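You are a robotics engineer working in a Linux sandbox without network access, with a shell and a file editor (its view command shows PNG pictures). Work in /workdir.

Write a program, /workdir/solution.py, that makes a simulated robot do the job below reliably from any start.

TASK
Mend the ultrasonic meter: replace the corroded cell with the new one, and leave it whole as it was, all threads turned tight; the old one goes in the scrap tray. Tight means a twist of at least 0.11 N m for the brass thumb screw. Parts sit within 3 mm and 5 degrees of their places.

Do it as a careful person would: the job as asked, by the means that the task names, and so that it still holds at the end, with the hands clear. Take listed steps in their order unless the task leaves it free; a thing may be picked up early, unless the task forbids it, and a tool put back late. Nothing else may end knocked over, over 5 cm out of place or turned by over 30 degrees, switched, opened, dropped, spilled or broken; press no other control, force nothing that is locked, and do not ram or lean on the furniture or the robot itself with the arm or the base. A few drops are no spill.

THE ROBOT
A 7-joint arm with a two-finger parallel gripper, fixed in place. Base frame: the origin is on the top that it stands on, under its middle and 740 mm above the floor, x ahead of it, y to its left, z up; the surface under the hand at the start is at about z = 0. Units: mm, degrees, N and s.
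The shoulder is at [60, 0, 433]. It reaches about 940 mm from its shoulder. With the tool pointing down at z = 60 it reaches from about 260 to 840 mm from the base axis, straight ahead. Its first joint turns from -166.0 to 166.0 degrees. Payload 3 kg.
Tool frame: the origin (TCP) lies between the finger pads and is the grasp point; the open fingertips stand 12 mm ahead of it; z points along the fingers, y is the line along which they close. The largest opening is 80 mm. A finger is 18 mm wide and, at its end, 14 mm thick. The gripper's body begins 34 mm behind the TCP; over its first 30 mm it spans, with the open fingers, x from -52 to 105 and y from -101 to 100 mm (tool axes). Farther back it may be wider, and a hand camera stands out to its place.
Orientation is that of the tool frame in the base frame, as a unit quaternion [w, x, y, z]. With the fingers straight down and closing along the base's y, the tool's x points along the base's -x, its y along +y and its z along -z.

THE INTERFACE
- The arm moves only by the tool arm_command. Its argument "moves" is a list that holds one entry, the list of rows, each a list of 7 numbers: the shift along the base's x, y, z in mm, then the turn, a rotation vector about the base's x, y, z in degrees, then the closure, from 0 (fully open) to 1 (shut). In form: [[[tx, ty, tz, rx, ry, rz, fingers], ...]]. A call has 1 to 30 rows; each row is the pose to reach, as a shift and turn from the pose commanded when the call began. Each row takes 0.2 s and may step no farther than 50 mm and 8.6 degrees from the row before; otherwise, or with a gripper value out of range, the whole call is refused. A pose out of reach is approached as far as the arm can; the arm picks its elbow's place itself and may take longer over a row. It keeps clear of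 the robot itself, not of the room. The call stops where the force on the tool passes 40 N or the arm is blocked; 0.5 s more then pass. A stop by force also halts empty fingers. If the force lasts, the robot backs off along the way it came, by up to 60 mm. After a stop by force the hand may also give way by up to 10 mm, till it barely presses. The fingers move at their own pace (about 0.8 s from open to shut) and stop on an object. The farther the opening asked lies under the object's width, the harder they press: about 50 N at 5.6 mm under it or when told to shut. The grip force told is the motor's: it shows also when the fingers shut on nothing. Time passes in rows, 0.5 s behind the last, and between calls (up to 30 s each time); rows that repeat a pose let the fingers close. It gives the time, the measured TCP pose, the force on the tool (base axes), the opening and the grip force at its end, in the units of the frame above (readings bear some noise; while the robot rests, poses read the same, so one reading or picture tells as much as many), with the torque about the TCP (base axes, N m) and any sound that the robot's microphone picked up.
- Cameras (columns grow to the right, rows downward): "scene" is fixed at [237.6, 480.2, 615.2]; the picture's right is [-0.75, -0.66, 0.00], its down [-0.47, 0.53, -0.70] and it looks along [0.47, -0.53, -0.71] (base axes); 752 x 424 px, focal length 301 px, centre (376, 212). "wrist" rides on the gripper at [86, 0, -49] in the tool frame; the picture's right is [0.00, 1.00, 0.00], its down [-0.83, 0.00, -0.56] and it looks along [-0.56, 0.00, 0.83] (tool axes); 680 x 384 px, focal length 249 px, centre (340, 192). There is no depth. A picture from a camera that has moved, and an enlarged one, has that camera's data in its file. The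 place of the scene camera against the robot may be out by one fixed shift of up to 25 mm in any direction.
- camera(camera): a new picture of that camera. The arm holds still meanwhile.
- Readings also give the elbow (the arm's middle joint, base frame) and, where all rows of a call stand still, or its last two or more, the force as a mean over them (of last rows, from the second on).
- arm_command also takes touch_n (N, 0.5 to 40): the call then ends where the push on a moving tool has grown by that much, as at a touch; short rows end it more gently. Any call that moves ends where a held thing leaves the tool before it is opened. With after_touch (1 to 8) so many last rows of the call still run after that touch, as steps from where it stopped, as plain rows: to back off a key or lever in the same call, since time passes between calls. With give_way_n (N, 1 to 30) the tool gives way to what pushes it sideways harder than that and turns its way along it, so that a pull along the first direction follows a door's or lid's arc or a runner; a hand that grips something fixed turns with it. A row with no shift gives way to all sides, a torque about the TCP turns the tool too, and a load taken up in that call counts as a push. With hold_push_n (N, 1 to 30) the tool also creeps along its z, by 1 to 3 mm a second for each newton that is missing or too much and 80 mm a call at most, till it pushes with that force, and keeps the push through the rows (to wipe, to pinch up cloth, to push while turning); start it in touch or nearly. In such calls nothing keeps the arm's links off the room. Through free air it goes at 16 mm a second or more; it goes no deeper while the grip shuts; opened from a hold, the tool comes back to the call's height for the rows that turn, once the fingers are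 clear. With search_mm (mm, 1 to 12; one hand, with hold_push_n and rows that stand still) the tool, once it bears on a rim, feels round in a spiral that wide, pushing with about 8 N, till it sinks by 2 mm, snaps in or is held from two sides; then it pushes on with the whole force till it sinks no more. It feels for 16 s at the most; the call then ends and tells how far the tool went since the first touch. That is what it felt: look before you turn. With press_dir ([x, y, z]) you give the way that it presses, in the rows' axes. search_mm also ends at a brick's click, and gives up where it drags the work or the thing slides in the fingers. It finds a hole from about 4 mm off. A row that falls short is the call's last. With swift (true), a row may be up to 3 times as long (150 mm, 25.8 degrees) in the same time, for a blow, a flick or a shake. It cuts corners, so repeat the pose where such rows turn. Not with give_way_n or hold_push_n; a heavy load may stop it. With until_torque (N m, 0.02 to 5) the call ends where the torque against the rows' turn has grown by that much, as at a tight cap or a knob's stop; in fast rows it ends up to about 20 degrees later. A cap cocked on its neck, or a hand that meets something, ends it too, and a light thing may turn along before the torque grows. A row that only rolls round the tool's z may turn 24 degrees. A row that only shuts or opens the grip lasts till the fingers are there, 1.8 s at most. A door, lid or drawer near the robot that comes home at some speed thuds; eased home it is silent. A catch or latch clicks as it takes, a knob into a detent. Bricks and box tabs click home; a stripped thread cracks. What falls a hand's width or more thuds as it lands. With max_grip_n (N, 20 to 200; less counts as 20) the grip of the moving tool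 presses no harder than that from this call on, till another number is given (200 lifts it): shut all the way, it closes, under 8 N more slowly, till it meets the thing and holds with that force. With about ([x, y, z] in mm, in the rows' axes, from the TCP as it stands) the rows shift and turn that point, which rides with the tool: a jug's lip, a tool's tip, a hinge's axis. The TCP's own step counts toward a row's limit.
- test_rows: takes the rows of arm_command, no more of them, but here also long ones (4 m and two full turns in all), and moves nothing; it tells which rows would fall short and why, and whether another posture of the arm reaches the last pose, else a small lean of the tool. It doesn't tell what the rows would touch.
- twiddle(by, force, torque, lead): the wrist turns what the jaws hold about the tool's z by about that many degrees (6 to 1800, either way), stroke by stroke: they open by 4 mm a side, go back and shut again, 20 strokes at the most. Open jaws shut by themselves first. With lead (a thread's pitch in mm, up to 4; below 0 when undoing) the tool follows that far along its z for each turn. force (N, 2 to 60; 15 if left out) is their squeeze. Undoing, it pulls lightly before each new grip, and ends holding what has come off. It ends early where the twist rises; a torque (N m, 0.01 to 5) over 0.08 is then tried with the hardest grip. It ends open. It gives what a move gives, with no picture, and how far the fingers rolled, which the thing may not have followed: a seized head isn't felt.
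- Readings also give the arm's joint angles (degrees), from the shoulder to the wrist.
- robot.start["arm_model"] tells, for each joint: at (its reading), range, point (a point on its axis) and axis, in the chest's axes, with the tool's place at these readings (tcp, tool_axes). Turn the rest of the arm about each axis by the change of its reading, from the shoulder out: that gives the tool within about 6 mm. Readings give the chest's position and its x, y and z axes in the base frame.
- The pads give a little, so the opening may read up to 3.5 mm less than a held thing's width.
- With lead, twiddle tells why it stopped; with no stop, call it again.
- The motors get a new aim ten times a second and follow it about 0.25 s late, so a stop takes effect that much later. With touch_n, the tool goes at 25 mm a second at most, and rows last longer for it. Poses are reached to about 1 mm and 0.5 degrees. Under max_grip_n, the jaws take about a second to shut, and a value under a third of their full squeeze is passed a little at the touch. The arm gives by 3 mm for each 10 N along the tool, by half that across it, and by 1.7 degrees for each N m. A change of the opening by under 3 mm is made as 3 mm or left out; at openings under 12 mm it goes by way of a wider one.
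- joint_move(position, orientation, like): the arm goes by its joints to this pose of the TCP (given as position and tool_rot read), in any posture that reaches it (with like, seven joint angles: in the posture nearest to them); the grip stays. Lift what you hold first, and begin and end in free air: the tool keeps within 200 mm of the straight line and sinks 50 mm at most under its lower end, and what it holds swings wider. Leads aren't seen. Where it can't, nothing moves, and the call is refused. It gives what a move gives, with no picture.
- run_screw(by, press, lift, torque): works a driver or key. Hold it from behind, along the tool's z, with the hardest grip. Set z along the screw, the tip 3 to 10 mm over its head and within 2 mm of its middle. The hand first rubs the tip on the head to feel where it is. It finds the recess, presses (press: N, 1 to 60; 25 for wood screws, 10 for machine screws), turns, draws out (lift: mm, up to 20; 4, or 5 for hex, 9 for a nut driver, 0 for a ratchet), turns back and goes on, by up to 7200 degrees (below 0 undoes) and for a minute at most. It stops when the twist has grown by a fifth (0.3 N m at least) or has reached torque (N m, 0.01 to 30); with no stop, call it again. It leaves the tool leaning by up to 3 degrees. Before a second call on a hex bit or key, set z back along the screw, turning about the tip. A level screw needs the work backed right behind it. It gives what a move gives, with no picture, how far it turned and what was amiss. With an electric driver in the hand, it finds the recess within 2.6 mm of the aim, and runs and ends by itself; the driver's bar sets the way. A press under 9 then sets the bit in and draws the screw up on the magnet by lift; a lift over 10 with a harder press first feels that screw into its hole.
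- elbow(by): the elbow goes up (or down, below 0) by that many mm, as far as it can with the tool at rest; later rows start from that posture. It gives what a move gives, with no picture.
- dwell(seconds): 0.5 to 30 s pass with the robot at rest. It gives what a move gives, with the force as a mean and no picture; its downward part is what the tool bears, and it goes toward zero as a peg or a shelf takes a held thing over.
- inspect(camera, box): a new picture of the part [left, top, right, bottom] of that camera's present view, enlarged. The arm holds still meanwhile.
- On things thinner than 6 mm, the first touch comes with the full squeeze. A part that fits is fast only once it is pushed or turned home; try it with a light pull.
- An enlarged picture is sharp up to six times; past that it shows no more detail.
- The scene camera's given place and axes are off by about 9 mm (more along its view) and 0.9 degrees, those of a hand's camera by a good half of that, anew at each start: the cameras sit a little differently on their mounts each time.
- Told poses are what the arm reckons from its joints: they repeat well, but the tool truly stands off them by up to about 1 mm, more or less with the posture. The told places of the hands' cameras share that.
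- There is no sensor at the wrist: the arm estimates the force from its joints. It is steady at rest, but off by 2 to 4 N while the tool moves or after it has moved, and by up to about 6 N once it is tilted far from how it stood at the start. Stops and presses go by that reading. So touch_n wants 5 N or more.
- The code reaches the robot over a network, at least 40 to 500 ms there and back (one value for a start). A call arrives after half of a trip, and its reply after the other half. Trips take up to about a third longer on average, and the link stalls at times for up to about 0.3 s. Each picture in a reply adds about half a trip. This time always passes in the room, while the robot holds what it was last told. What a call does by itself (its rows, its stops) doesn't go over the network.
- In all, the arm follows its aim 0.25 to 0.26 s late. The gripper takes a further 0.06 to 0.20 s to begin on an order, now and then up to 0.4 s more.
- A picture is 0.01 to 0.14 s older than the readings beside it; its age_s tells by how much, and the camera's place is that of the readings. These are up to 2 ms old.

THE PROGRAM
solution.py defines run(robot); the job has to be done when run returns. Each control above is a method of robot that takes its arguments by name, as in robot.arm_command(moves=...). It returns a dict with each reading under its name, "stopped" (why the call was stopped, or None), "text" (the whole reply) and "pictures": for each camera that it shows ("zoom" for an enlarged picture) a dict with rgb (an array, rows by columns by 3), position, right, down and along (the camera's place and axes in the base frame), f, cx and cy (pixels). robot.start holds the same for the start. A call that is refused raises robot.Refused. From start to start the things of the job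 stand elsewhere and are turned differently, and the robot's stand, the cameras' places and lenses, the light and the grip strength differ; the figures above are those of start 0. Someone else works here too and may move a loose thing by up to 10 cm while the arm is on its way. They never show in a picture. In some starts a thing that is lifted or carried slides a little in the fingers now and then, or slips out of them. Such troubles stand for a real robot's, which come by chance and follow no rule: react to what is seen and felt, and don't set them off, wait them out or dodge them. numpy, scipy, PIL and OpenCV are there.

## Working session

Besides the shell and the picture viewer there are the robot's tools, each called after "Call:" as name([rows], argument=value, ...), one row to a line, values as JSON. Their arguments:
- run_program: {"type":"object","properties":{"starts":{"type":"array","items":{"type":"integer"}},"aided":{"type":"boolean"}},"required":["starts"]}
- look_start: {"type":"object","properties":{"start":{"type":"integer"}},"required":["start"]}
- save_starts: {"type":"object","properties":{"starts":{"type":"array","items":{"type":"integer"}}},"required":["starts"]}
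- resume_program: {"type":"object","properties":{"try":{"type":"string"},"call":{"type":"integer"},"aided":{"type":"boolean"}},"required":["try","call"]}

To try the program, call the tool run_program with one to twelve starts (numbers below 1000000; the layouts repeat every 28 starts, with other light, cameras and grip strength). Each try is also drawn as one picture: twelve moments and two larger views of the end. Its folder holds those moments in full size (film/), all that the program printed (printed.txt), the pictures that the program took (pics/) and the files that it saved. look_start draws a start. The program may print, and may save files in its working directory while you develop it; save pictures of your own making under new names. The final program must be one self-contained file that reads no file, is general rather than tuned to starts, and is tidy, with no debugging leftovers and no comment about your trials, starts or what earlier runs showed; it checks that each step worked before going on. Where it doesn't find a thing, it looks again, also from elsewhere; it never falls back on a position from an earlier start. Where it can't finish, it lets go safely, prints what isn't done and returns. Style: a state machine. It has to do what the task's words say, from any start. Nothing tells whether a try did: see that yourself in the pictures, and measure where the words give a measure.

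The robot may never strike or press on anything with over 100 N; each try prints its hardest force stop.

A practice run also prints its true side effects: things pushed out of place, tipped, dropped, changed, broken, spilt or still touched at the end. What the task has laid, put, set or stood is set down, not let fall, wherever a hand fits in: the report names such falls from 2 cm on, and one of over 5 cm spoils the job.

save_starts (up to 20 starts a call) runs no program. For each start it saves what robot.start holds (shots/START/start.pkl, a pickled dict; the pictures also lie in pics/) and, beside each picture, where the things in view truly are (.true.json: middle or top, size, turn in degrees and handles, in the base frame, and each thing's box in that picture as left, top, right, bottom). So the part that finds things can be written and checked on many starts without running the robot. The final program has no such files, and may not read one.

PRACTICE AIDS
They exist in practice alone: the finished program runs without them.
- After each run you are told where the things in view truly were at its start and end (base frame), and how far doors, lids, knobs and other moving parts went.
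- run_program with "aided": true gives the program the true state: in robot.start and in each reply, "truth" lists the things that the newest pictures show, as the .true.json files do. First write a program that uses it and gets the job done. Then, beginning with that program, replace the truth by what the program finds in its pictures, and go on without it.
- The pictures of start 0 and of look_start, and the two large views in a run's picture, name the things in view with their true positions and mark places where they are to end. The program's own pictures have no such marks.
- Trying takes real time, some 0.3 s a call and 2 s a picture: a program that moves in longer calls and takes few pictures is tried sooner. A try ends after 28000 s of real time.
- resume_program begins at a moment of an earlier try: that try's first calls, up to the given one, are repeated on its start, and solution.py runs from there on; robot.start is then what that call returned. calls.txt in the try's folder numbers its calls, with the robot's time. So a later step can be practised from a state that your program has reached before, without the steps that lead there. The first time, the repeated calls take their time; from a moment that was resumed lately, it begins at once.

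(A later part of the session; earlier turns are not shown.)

View /workdir/pics/sc0.png

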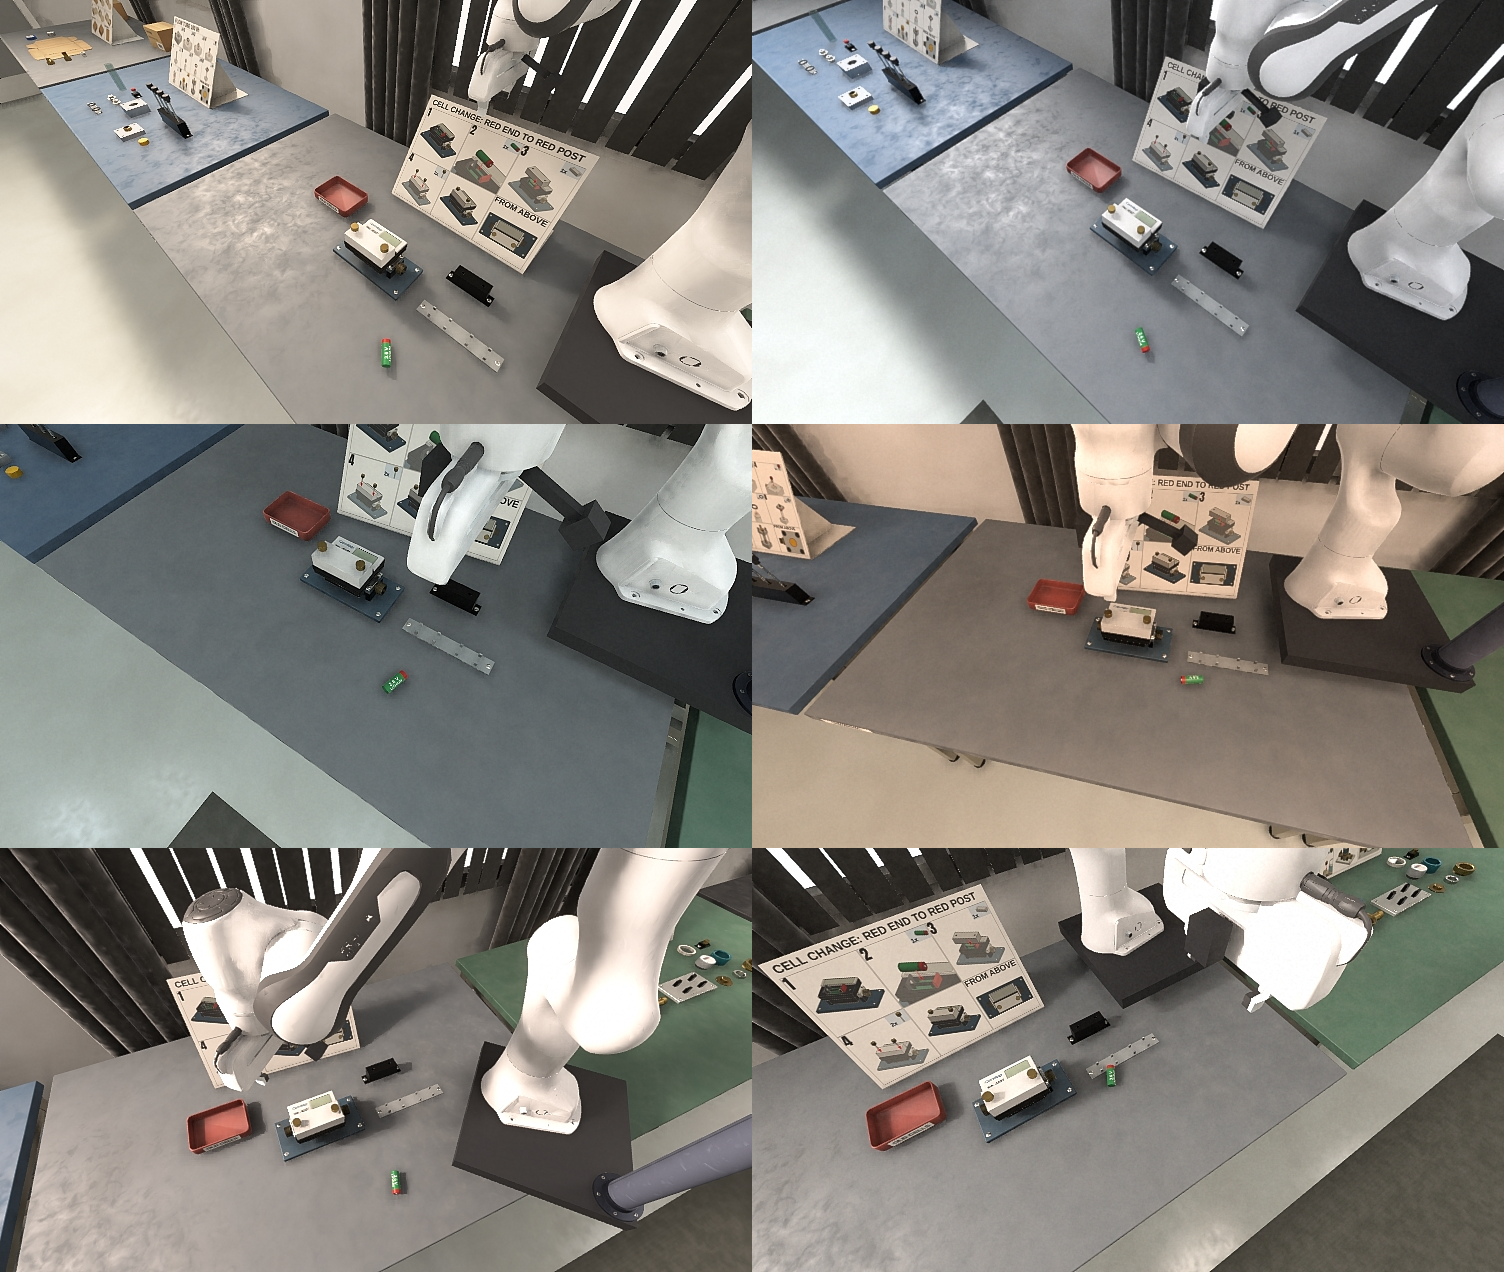

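View /workdir/pics/sc6.png

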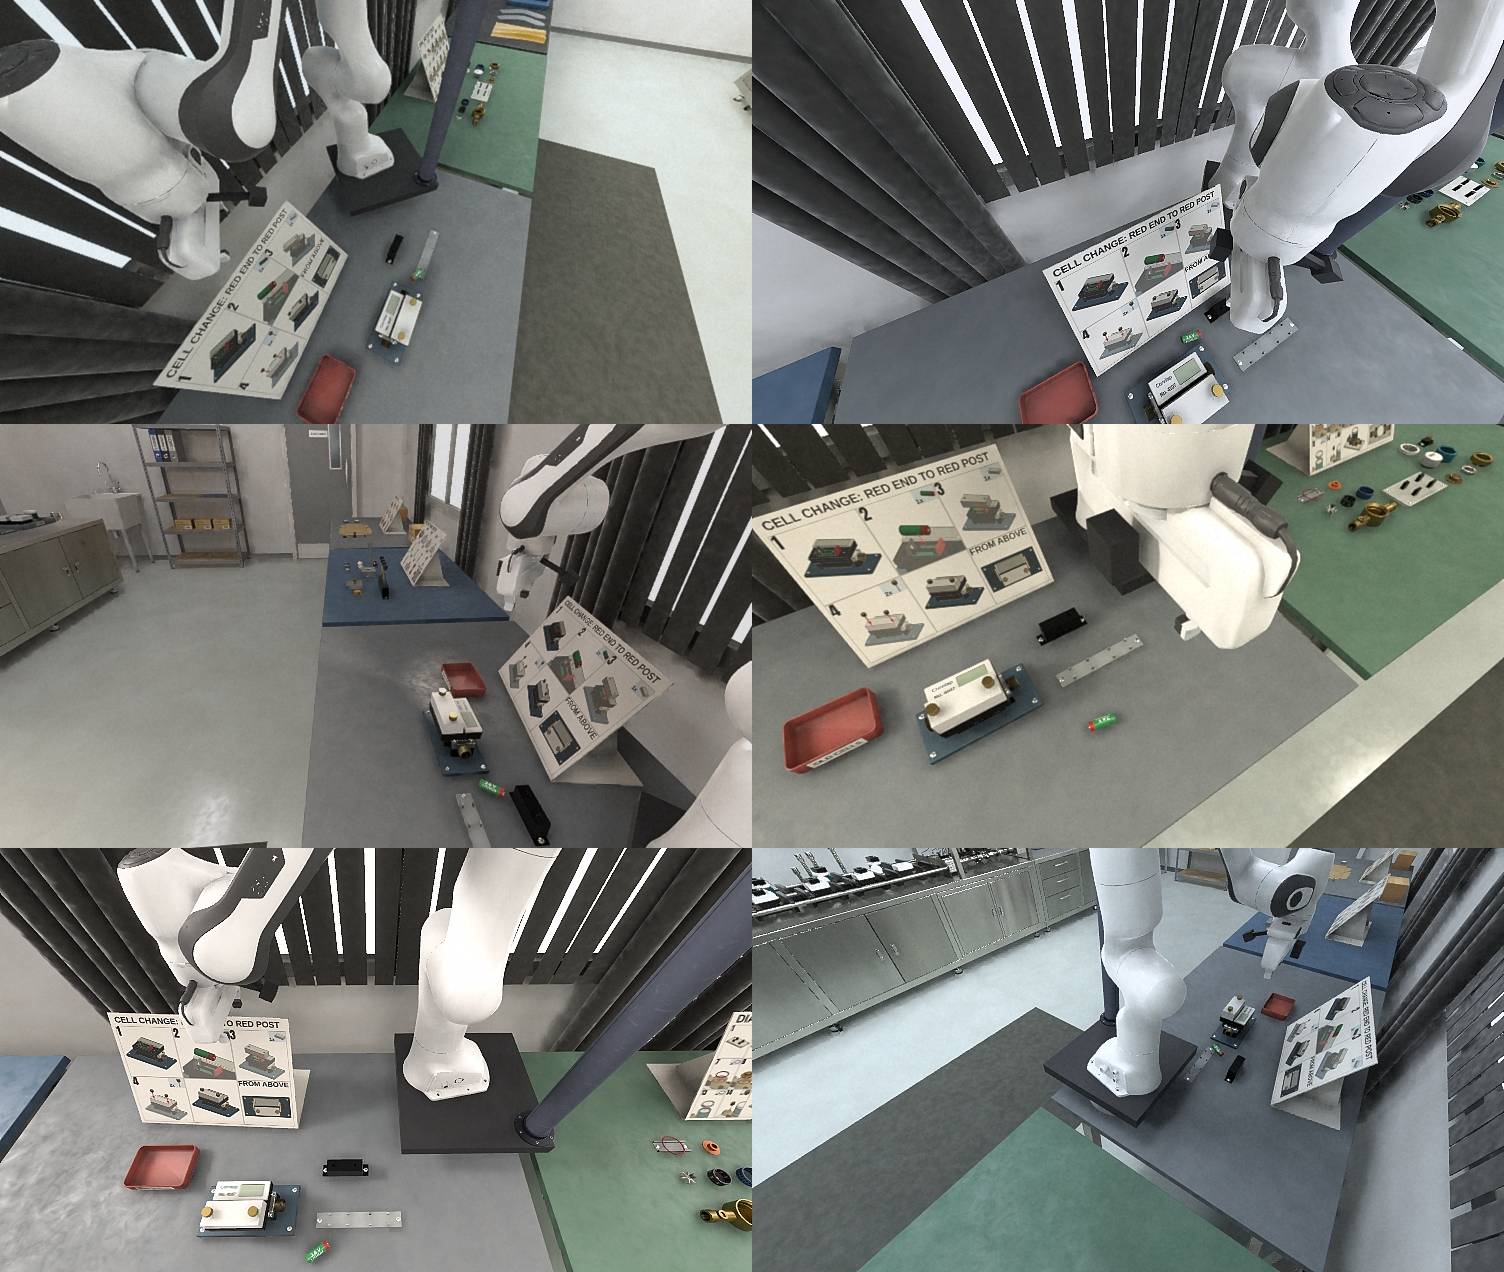

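View /workdir/pics/sc12.png

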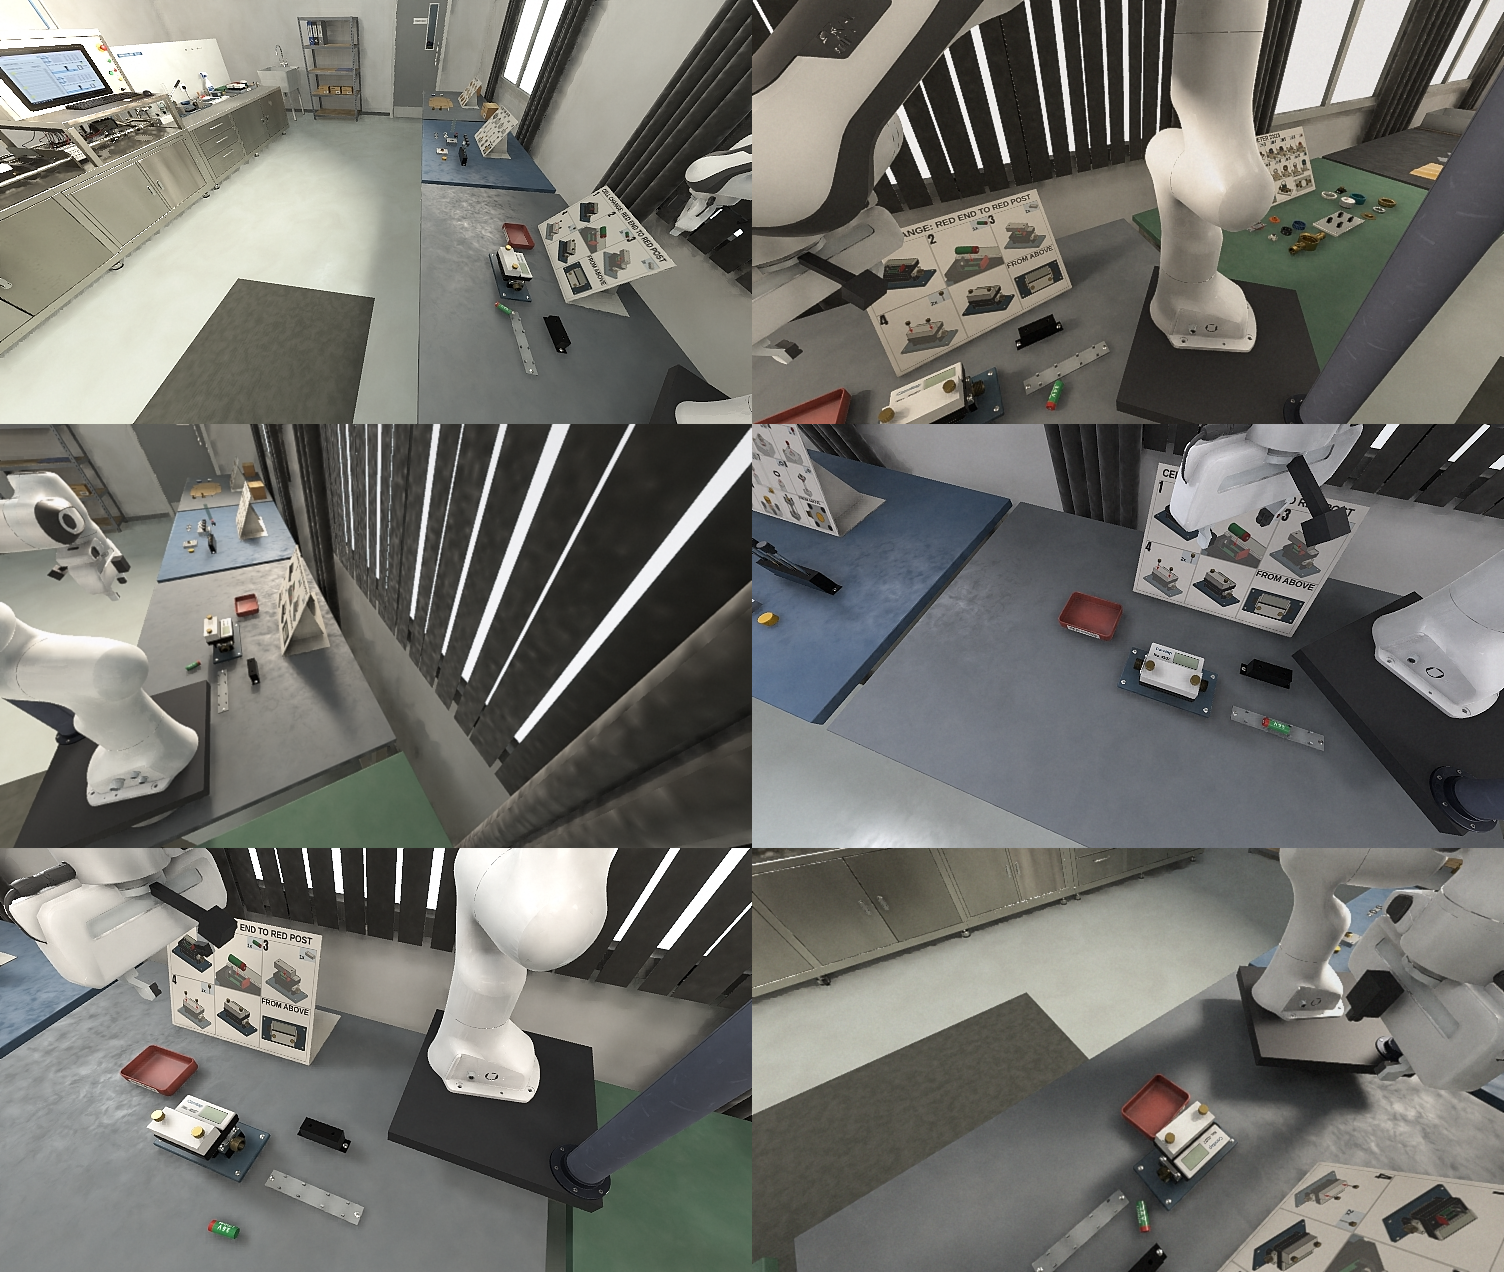

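View /workdir/pics/sc18.png

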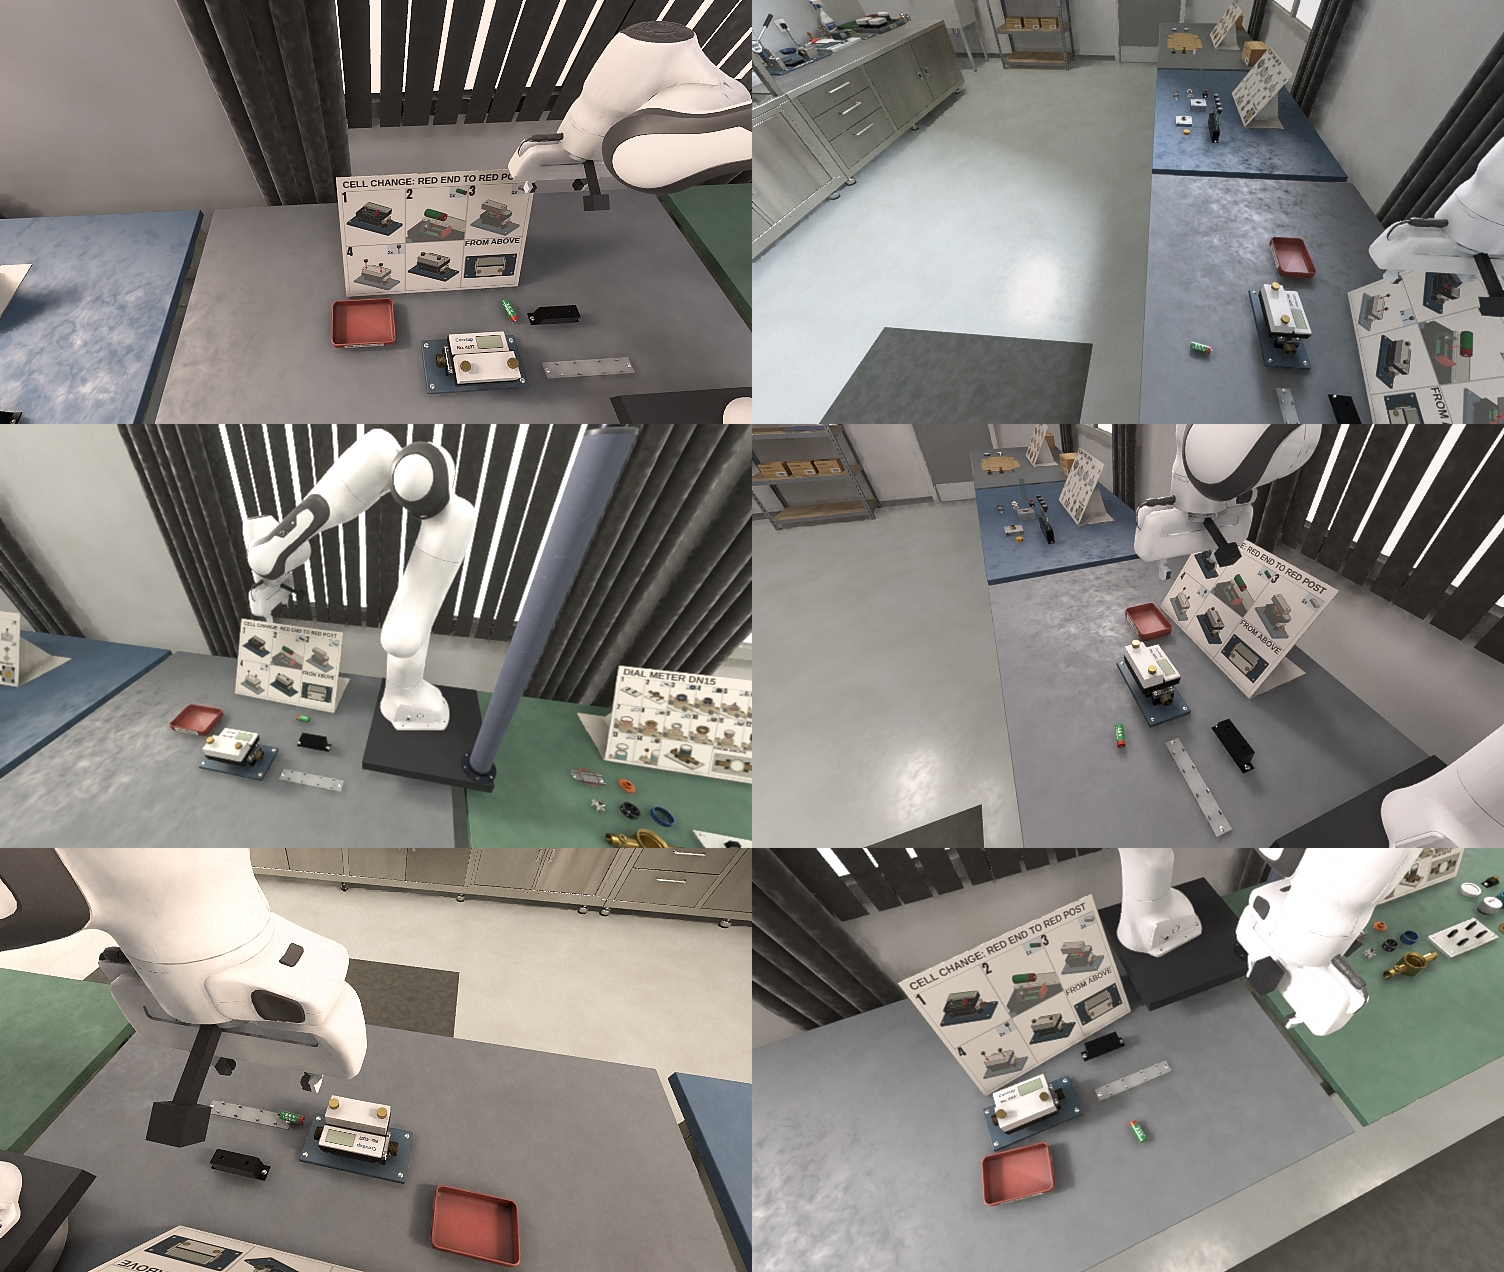

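View /workdir/pics/sc24.png

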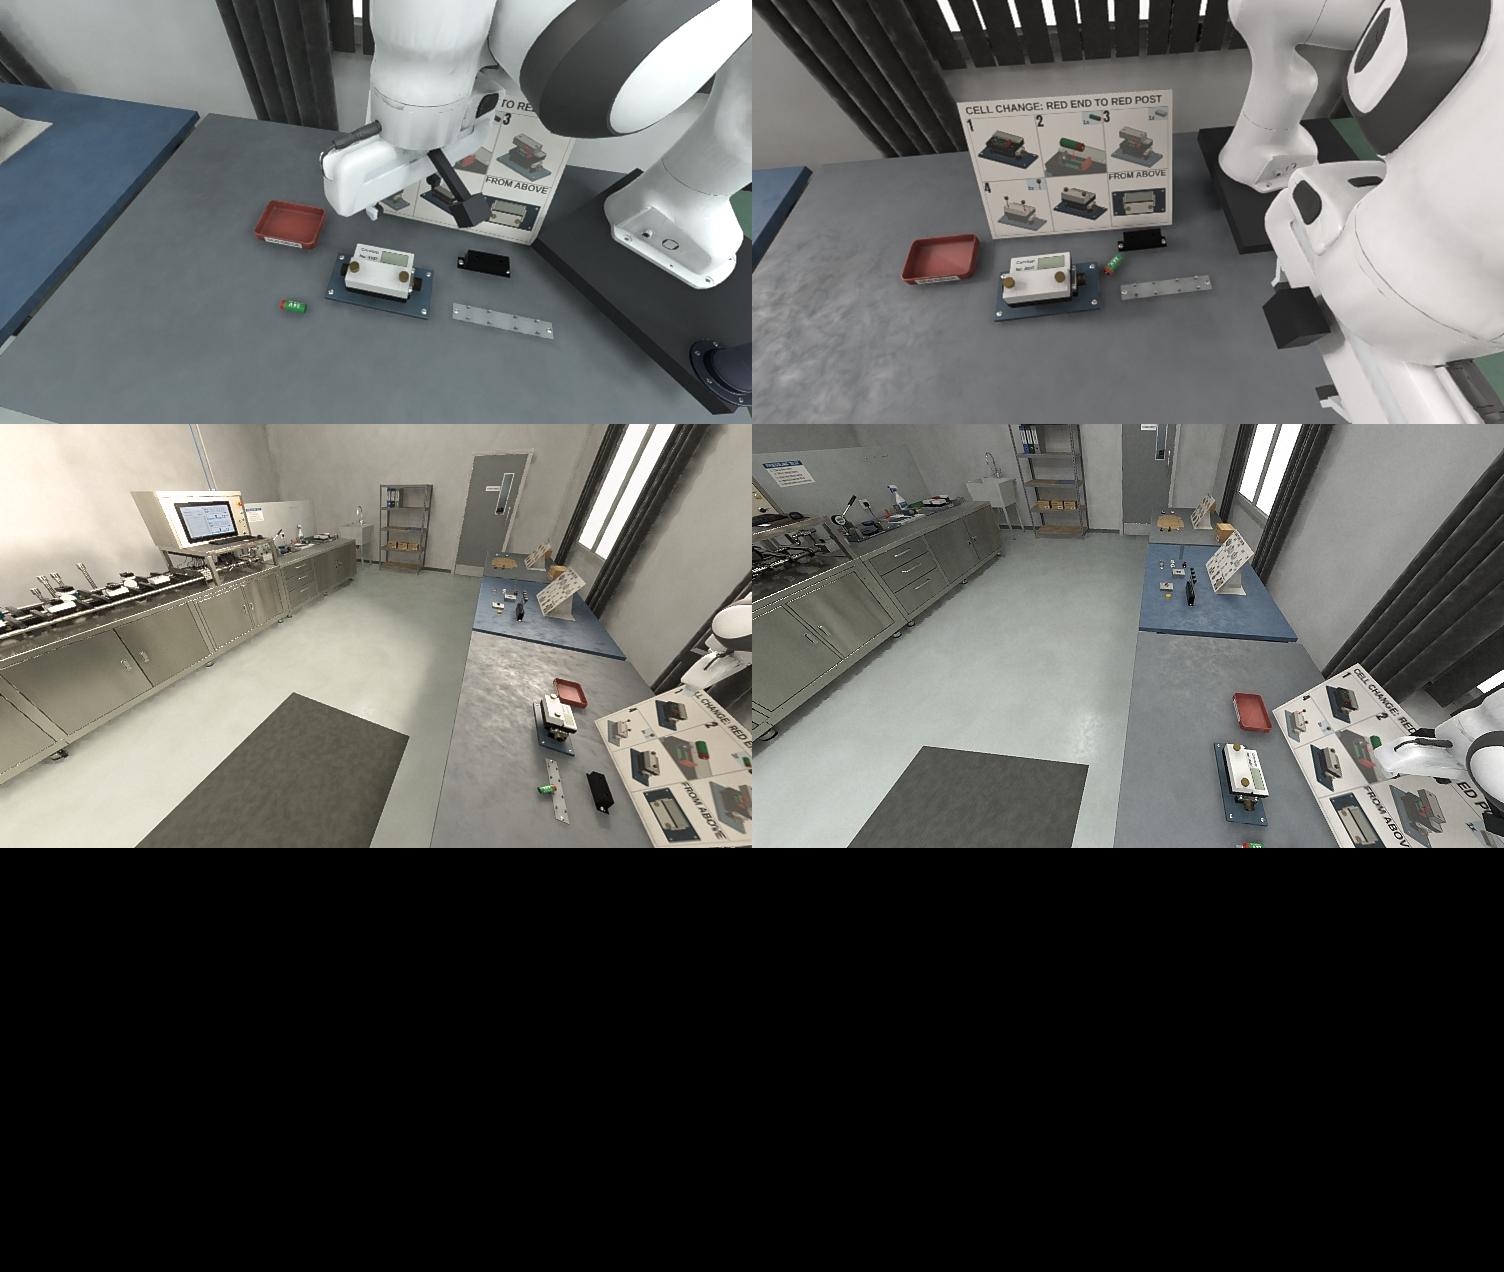

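```bash
cd /workdir; cat > base.py <<'E'
import numpy as np, cv2, json, pickle
from scipy.spatial.transform import Rotation as Rot

def quat_R(q): return Rot.from_quat([q[1],q[2],q[3],q[0]]).as_matrix()
def Rz(a): return Rot.from_euler('z',a,degrees=True).as_matrix()
DOWN=np.diag([-1.,1,-1])
def tool(yaw,pitch=0,roll=0):
    return Rz(yaw)@Rot.from_euler('y',pitch,degrees=True).as_matrix()@Rot.from_euler('x',roll,degrees=True).as_matrix()@DOWN
class Arm:
    def __init__(s,robot):
        s.r=robot; s.last=robot.start; s.g=1-robot.start['grip_width']/80; s.g=max(0,s.g)
        if robot.start['gripper_force']>5: s.g=1
    @property
    def p(s): return np.array(s.last['position'],float)
    @property
    def R(s): return quat_R(s.last['tool_rot'])
    def show(s,tag=''):
        l=s.last
        print(tag,'t',l['time'],'p',l['position'],'q',l['tool_rot'],'F',l['wrist_force'],'T',l['wrist_torque'],'w',l['grip_width'],l['gripper_force'],'stop',l['stopped'],'J',l.get('joint angles'))
    def cmd(s,rows,**k):
        s.last=s.r.arm_command(moves=[[list(map(float,r)) for r in rows]],**k); s.g=rows[-1][6]; return s.last
    def go(s,p,R=None,g=None,step=40,hold=1,**k):
        g=s.g if g is None else g
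        for it in range(4):
            d=np.array(p,float)-s.p
            rv=np.zeros(3) if R is None else Rot.from_matrix(R@s.R.T).as_rotvec(degrees=True)
            n=max(1,int(np.ceil(max(np.linalg.norm(d)/step,np.linalg.norm(rv)/8))))
            m=min(n,29)
            rows=[[*(d*i/n),*(rv*i/n),g] for i in range(1,m+1)]
            rows+=[rows[-1]]*hold
            s.cmd(rows,**k)
            if m==n or s.last['stopped']: break
        return s.last
    def grip(s,g,**k):
        return s.cmd([[0,0,0,0,0,0,g]],**k)
def truth(d):
    return d.get('truth')
E
cat > ex1.py <<'E'
def run(robot):
    a=Arm(robot)
    print(robot.start['truth'])
    r=robot.inspect(camera='scene',box=[390,90,605,278]); print(r['text']); print(r.keys())
    r=robot.inspect(camera='scene',box=[320,200,520,380])
    a.go([469,-121,400]); print(a.last['text']); print(a.last.keys(), a.last['pictures'].keys())
    a.go([450,192,400]); a.show()
    a.go([450,192,300]); a.show()
    r=robot.camera(camera='wrist'); print(r['text'])
    a.go([500,192,200],tool(0)); a.show()
    r=robot.camera(camera='wrist')
    r=robot.inspect(camera='wrist',box=[220,100,460,300]); print({k:v for k,v in r['pictures']['zoom'].items() if k!='rgb'}, r['pictures']['zoom']['rgb'].shape)
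    a.go([400,192,200],tool(0,34)); a.show()
    r=robot.camera(camera='wrist')
    a.go([420,250,300],tool(-90)); a.show()
    r=robot.camera(camera='wrist')
    r=robot.inspect(camera='wrist',box=[140,0,500,200])
E
cat base.py ex1.py > solution.py
```

```text
(no output)
```

Call:
run_program(starts=[0], aided=true)

```text
start 0: the program ran to its end; ended at 16 s after 14 calls; force stops 0; side effects: none; picture: runs/004_start0/film.png
truly, at the start (base frame, mm): white battery cover middle [540.0, 192.0, 92.0], turned 180.0 degrees; new cell middle [378.0, 320.0, 9.0], turned -49.0 degrees; brass thumb screw middle [584.0, 192.0, 97.0], turned -180.0 degrees; brass thumb screw middle [496.0, 192.0, 97.0], turned -180.0 degrees; scrap tray top [770.0, 70.0, 4.0], turned 0.0 degrees; leaflet middle [461.0, -140.0, 133.0], turned 178.0 degrees
truly, at the end (base frame, mm): white battery cover middle [540.0, 192.0, 92.0], turned 180.0 degrees; new cell middle [378.0, 320.0, 9.0], turned -49.0 degrees; brass thumb screw middle [584.0, 192.0, 97.0], turned -180.0 degrees; brass thumb screw middle [496.0, 192.0, 97.0], turned -180.0 degrees; scrap tray top [770.0, 70.0, 4.0], turned 0.0 degrees; leaflet middle [461.0, -140.0, 133.0], turned 178.0 degrees
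0], 'yaw': -49.0, 'tilt': 0, 'foot_top_z': [0.0, 18.0]}, {'name': 'brass thumb screw', 'centre': [584.0, 192.0, 97.0], 'size': [18.0, 18.0, 48.0], 'yaw': -180.0, 'tilt': 0, 'foot_top_z': [73.0, 121.0]}, {'name': 'brass thumb screw', 'centre': [496.0, 192.0, 97.0], 'size': [18.0, 18.0, 48.0], 'yaw': -180.0, 'tilt': 0, 'foot_top_z': [73.0, 121.0]}, {'name': 'scrap tray', 'top': [770.0, 70.0, 4.0], 'size': [124.0, 84.0], 'yaw': 0.0}, {'name': 'leaflet', 'centre': [461.0, -140.0, 133.0], 'size': [420.0, 193.0, 265.0], 'yaw': 178.0, 'tilt': 0, 'foot_top_z': [0.0, 265.0]}]
2.26 times; it has an f, cx and cy of its own
dict_keys(['stopped', 'text', '2.26 times; it has an f, cx and cy of its own', 'truth', 'pictures'])
time: 1.8
position: [468.9, -121.0, 399.6]
tool_rot: [-0.001, 0.0, 1.0, 0.0]
wrist_force: [1.2, -0.9, -0.4]
wrist_torque: [0.29, 0.14, -0.19]
grip_width: 80.0
gripper_force: 0.0
joint angles: [10.4, -20.8, -25.9, 143.4, -10.8, 56.1, -8.0]
elbow: [24.1, -43.1, 755.1]
joints allow a turn about the tool's z of: [130.0, -240.0]
chest position: [0.1, -0.3, 432.9]
chest axes: [[1.0, 0.0, 0.0], [0.0, 1.0, 0.0], [0.0, 0.0, 1.0]]
dict_keys(['stopped', 'text', 'time', 'position', 'tool_rot', 'wrist_force', 'wrist_torque', 'grip_width', 'gripper_force', 'joint angles', 'elbow', "joints allow a turn about the tool's z of", 'chest position', 'chest axes', 'truth', 'pictures']) dict_keys([])
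 t 4.3 p [450.3, 192.3, 400.2] q [-0.001, 0.0, 1.0, -0.001] F [1.1, -0.7, -0.8] T [0.06, 0.1, 0.01] w 80.0 0.3 stop None J [25.2, -17.2, 1.0, 142.1, 0.3, 55.3, 25.9]
 t 5.8 p [449.7, 191.6, 299.8] q [-0.002, 0.0, 1.0, -0.001] F [0.8, -0.4, -0.7] T [0.18, 0.05, 0.04] w 80.0 0.0 stop None J [24.7, -6.9, 1.5, 148.5, 0.3, 38.6, 25.9]
taken
 t 7.6 p [500.2, 191.2, 200.0] q [0.0, 0.0, 1.0, 0.002] F [1.0, -0.1, -0.5] T [0.08, -0.03, 0.05] w 80.0 0.0 stop None J [22.8, 13.7, 0.6, 141.4, 0.0, 24.8, 23.4]
{'position': array([414.3, 191.5, 248.6]), 'right': array([-0.001 ,  1.    ,  0.0051]), 'down': array([ 0.8256, -0.0021,  0.5642]), 'along': array([ 0.5642,  0.0048, -0.8256]), 'f': 478.3, 'cx': 340.0, 'cy': 176.6, 'age_s': 0.02} (384, 680, 3)
 t 10.1 p [399.8, 192.6, 200.8] q [-0.291, 0.0, 0.957, 0.0] F [0.2, -0.5, -0.6] T [0.11, -0.03, -0.15] w 80.0 0.1 stop None J [21.9, 15.2, 2.3, 135.8, 14.5, 61.1, 13.6]
 t 15.4 p [420.0, 250.8, 299.7] q [-0.001, 0.708, 0.706, -0.001] F [-0.1, -0.2, -0.9] T [0.08, -0.01, -0.09] w 80.0 0.0 stop None J [131.6, 48.6, -97.0, 143.1, 57.7, 61.8, 84.3]
```

```bash
cd /workdir; ls runs/004_start0 runs/004_start0/*/; cat runs/004_start0/calls.txt | cut -c1-200
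```

```text
runs/004_start0:
calls.txt
film
film.png
pics
printed.txt
solution.py

runs/004_start0/film/:
00_0s.png
01_0s.png
02_6s.png
03_6s.png
04_6s.png
05_6s.png
06_15s.png
07_15s.png
08_15s.png
09_15s.png
10_16s.png
11_16s.png

runs/004_start0/pics/:
000_scene.json
000_scene.png
000_wrist.json
000_wrist.png
001_zoom.json
001_zoom.png
002_zoom.json
002_zoom.png
007_wrist.json
007_wrist.png
009_wrist.json
009_wrist.png
010_zoom.json
010_zoom.png
012_wrist.json
012_wrist.png
015_wrist.json
015_wrist.png
016_zoom.json
016_zoom.png
1 0.1 s inspect
2 0.4 s inspect
3 1.8 s arm_command
4 4.3 s arm_command
5 5.8 s arm_command
6 6.0 s camera
7 7.6 s arm_command
8 7.8 s camera
9 8.1 s inspect
10 10.1 s arm_command
11 10.3 s camera
12 15.4 s arm_command
13 15.6 s camera
14 15.8 s inspect
```

View /workdir/runs/004_start0/film.png

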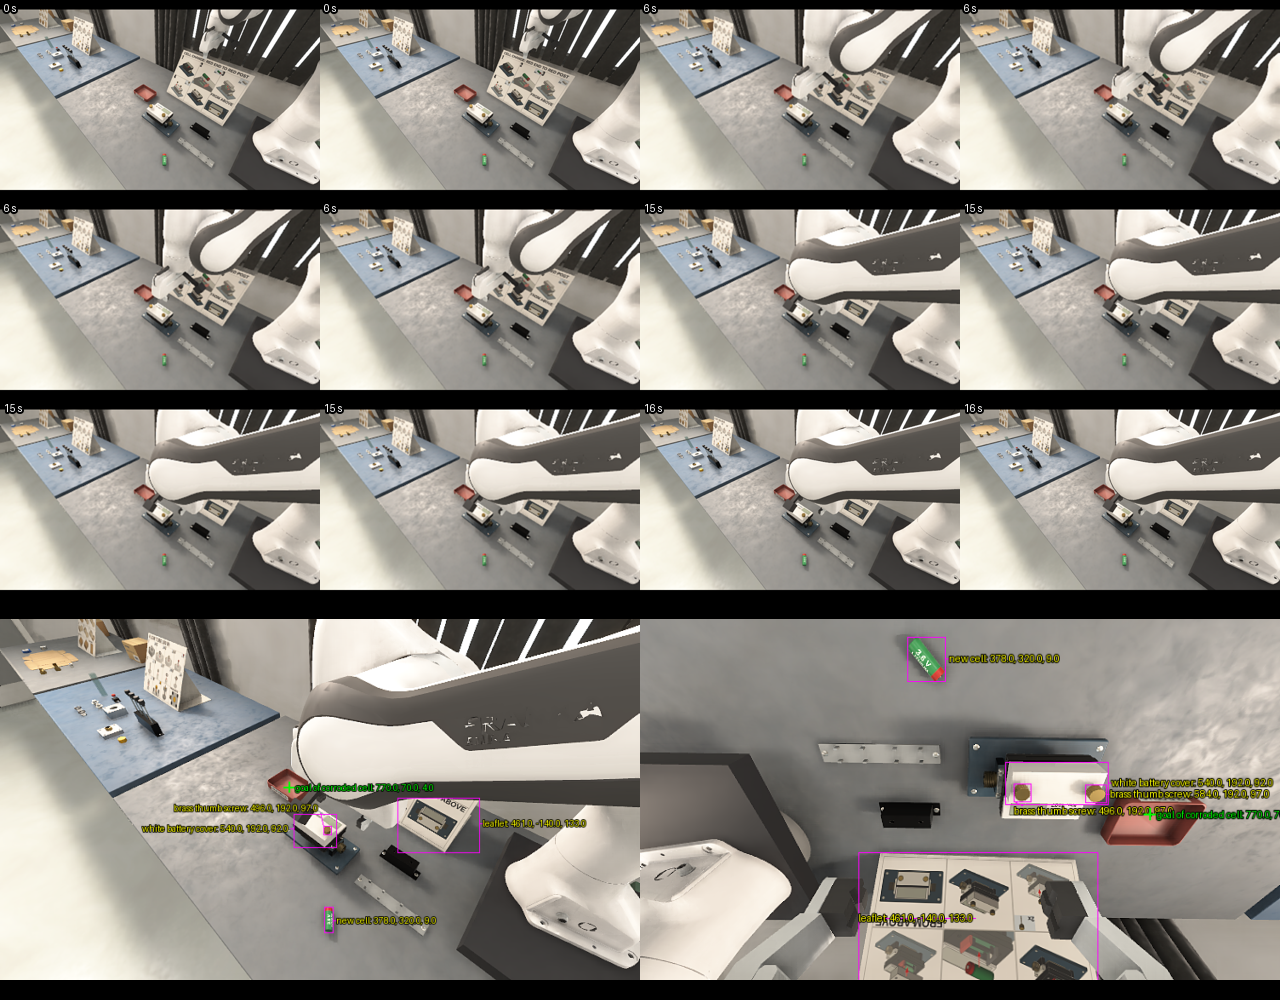

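View /workdir/runs/004_start0/pics/001_zoom.png

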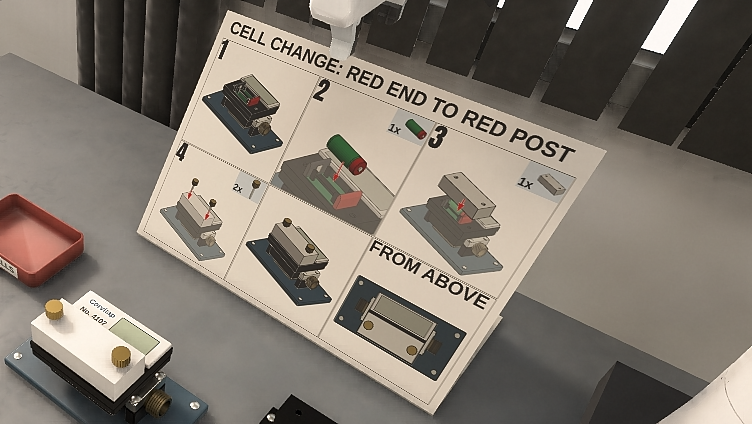

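View /workdir/runs/004_start0/pics/002_zoom.png

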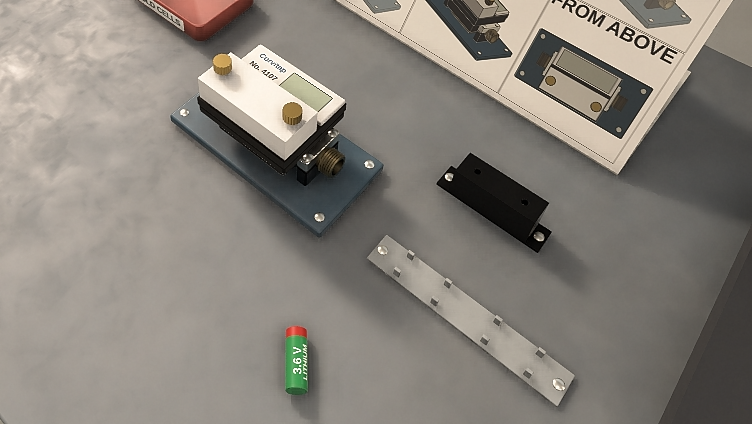

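```bash
cd /workdir; cat > mont.py <<'E'
import sys, cv2, numpy as np
out=sys.argv[1]; cols=int(sys.argv[2]); ims=[cv2.imread(f) for f in sys.argv[3:]]
h=max(i.shape[0] for i in ims); w=max(i.shape[1] for i in ims)
o=np.zeros((h*((len(ims)+cols-1)//cols),w*cols,3),np.uint8)
for k,(i,f) in enumerate(zip(ims,sys.argv[3:])):
    i=i.copy(); cv2.putText(i,f.split('/')[-1][:-4],(4,14),0,0.5,(0,255,255),1)
    o[k//cols*h:k//cols*h+i.shape[0],k%cols*w:k%cols*w+i.shape[1]]=i
cv2.imwrite(out,o)
E
P=runs/004_start0/pics; python3 mont.py pics/m.png 2 $P/007_wrist.png $P/009_wrist.png $P/010_zoom.png $P/012_wrist.png $P/015_wrist.png $P/016_zoom.png
```

```text
(no output)
```

View /workdir/pics/m.png

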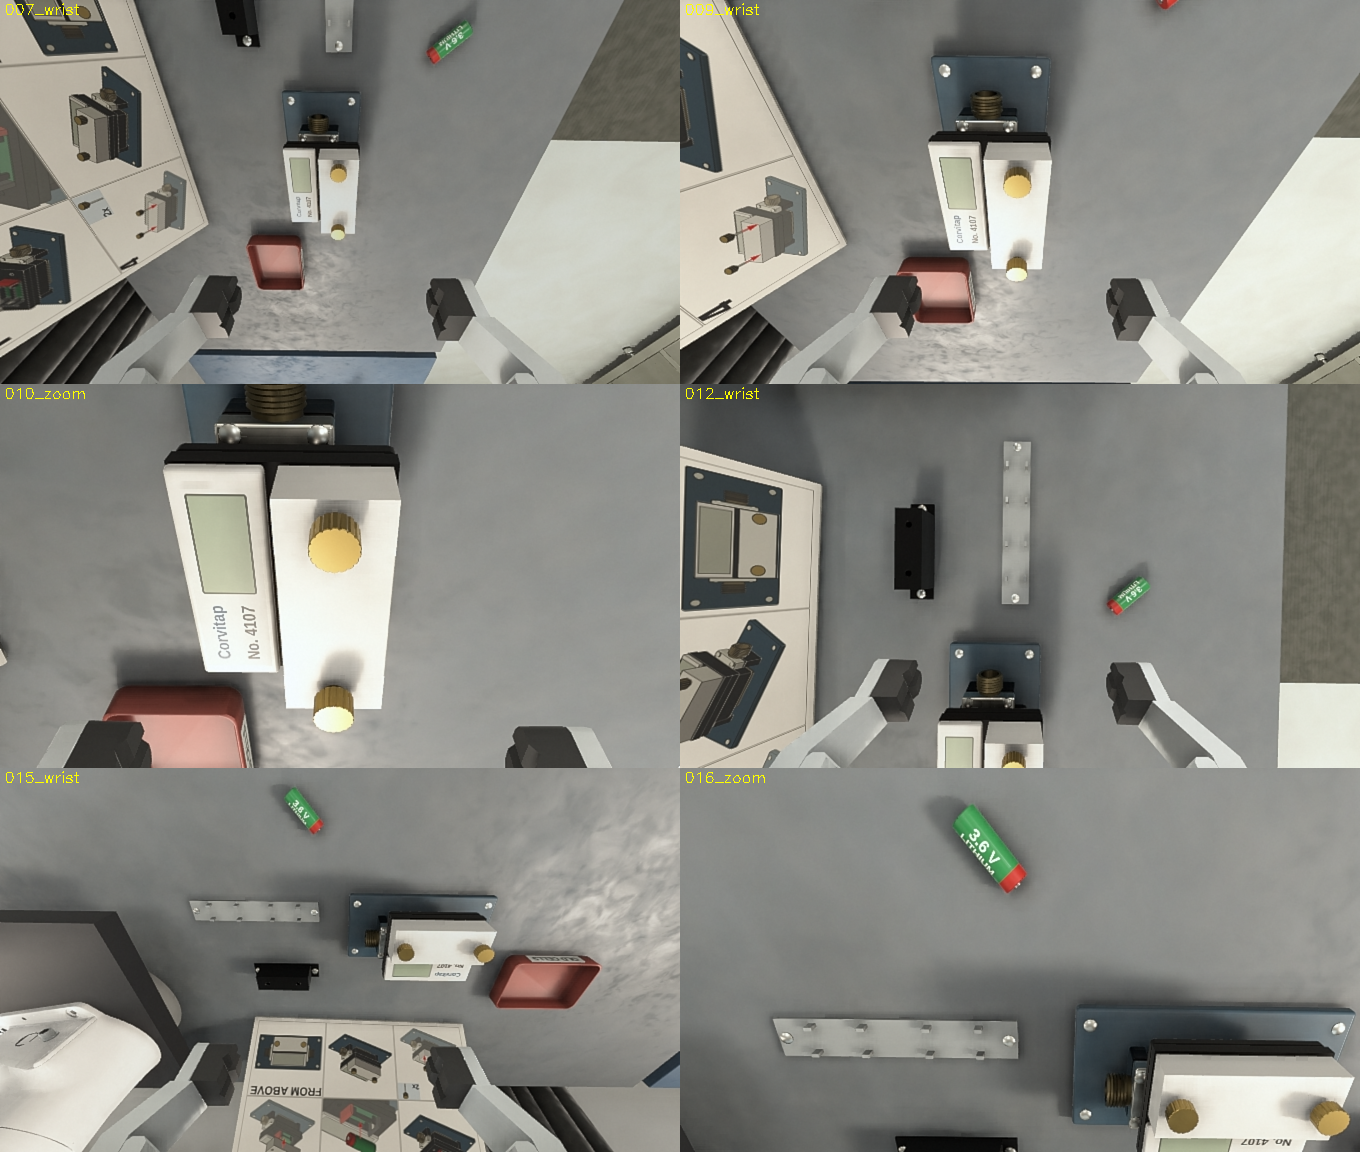

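```bash
cd /workdir; cat > ex1.py <<'E'
def tr(d,names=('screw','cover','cell')):
    for t in d.get('truth',[]):
        if any(n in t['name'] for n in names): print('   ',t['name'],t.get('centre'),t['yaw'],t.get('tilt'),t.get('size'))
def run(robot):
    a=Arm(robot)
    r=robot.inspect(camera='scene',box=[410,105,480,170])
    r=robot.inspect(camera='scene',box=[445,120,525,200])
    r=robot.inspect(camera='scene',box=[500,140,580,215])
    r=robot.inspect(camera='scene',box=[440,255,500,310])
    a.go([469,-121,400])
    a.go([496,192,300],tool(0))
    a.go([496,192,150],tool(0),g=0.55); a.show()
    a.go([496,192,150],tool(0)); a.show()
    r=robot.inspect(camera='wrist',box=[240,150,440,384])
    a.go([496,192,120],tool(0),step=10); a.show()
    r=robot.inspect(camera='wrist',box=[240,150,440,384])
    r=robot.twiddle(by=-360,force=30,lead=-1.0); a.last=r; print(r['text'])
    r=robot.inspect(camera='wrist',box=[240,150,440,384]); tr(r)
    r=robot.twiddle(by=-720,force=30,lead=-1.0); a.last=r; print(r['text'])
    r=robot.inspect(camera='wrist',box=[240,150,440,384]); tr(r)
E
cat base.py ex1.py > solution.py
```

```text
(no output)
```

Call:
run_program(starts=[0], aided=true)

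```text
start 0: the program ran to its end; ended at 95 s after 15 calls; force stops 0; side effects: none; picture: runs/005_start0/film.png
truly, at the start (base frame, mm): white battery cover middle [540.0, 192.0, 92.0], turned 180.0 degrees; new cell middle [378.0, 320.0, 9.0], turned -49.0 degrees; brass thumb screw middle [584.0, 192.0, 97.0], turned -180.0 degrees; brass thumb screw middle [496.0, 192.0, 97.0], turned -180.0 degrees; scrap tray top [770.0, 70.0, 4.0], turned 0.0 degrees; leaflet middle [461.0, -140.0, 133.0], turned 178.0 degrees
truly, at the end (base frame, mm): white battery cover middle [540.0, 192.0, 92.0], turned 180.0 degrees; new cell middle [378.0, 320.0, 9.0], turned -49.0 degrees; brass thumb screw middle [584.0, 192.0, 97.0], turned -180.0 degrees; brass thumb screw middle [496.0, 192.0, 99.0], turned 179.0 degrees; scrap tray top [770.0, 70.0, 4.0], turned 0.0 degrees; scrap tray middle [770.0, 70.0, 15.0], turned 180.0 degrees; leaflet middle [461.0, -140.0, 133.0], turned 178.0 degrees
 t 7.0 p [495.8, 191.2, 150.0] q [-0.001, 0.0, 1.0, 0.0] F [-0.2, -0.7, -0.3] T [0.2, -0.13, 0.01] w 36.5 0.0 stop None J [27.9, 21.4, -3.5, 140.8, 4.2, 17.9, 20.6]
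 t 8.1 p [496.5, 192.0, 149.8] q [0.0, 0.0, 1.0, 0.0] F [0.6, -0.5, -0.2] T [0.15, -0.07, 0.03] w 36.5 0.0 stop None J [27.9, 21.5, -3.5, 140.6, 4.2, 18.0, 20.7]
 t 9.9 p [495.3, 192.0, 119.6] q [0.0, 0.0, 1.0, 0.0] F [0.0, -0.6, 0.5] T [0.14, 0.02, 0.04] w 36.5 0.0 stop None J [27.3, 26.5, -2.6, 139.5, 4.9, 14.1, 20.2]
time: 35.1
position: [494.6, 192.3, 120.5]
tool_rot: [-0.001, 1.0, 0.0, 0.002]
wrist_force: [0.3, -0.2, -0.6]
mean force: [0.24, -0.25, -0.7]
wrist_torque: [0.05, 0.02, 0.02]
grip_width: 28.2
gripper_force: 0.1
joint angles: [-13.9, 32.1, 30.6, 136.4, -47.3, 21.5, -122.2]
elbow: [291.0, -14.0, 662.9]
chest position: [0.1, -0.3, 432.9]
chest axes: [[1.0, 0.0, 0.0], [0.0, 1.0, 0.0], [0.0, 0.0, 1.0]]
fingers rolled: -360.0
strokes: 3
    white battery cover [540.0, 192.0, 92.0] 180.0 0 [111.0, 45.0, 28.0]
    new cell [378.0, 320.0, 9.0] -49.0 0 [50.0, 18.0, 18.0]
    brass thumb screw [584.0, 192.0, 97.0] -180.0 0 [18.0, 18.0, 48.0]
    brass thumb screw [496.0, 192.0, 98.0] 180.0 0 [18.0, 18.0, 48.0]
time: 94.7
position: [494.7, 192.3, 123.1]
tool_rot: [-0.004, 1.0, -0.001, 0.001]
wrist_force: [0.8, -1.1, -0.2]
mean force: [0.95, -1.11, -0.15]
wrist_torque: [0.27, 0.13, -0.14]
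grip_width: 27.8
gripper_force: 0.0
joint angles: [-17.1, 32.7, 33.4, 136.3, -49.0, 22.6, -121.3]
elbow: [292.0, -24.0, 662.0]
chest position: [0.1, -0.3, 432.9]
chest axes: [[1.0, 0.0, 0.0], [0.0, 1.0, 0.0], [0.0, 0.0, 1.0]]
fingers rolled: -720.0
strokes: 5
    white battery cover [540.0, 192.0, 92.0] 180.0 0 [111.0, 45.0, 28.0]
    new cell [378.0, 320.0, 9.0] -49.0 0 [50.0, 18.0, 18.0]
    brass thumb screw [584.0, 192.0, 97.0] -180.0 0 [18.0, 18.0, 48.0]
    brass thumb screw [496.0, 192.0, 99.0] 179.0 0 [18.0, 18.0, 48.0]
```

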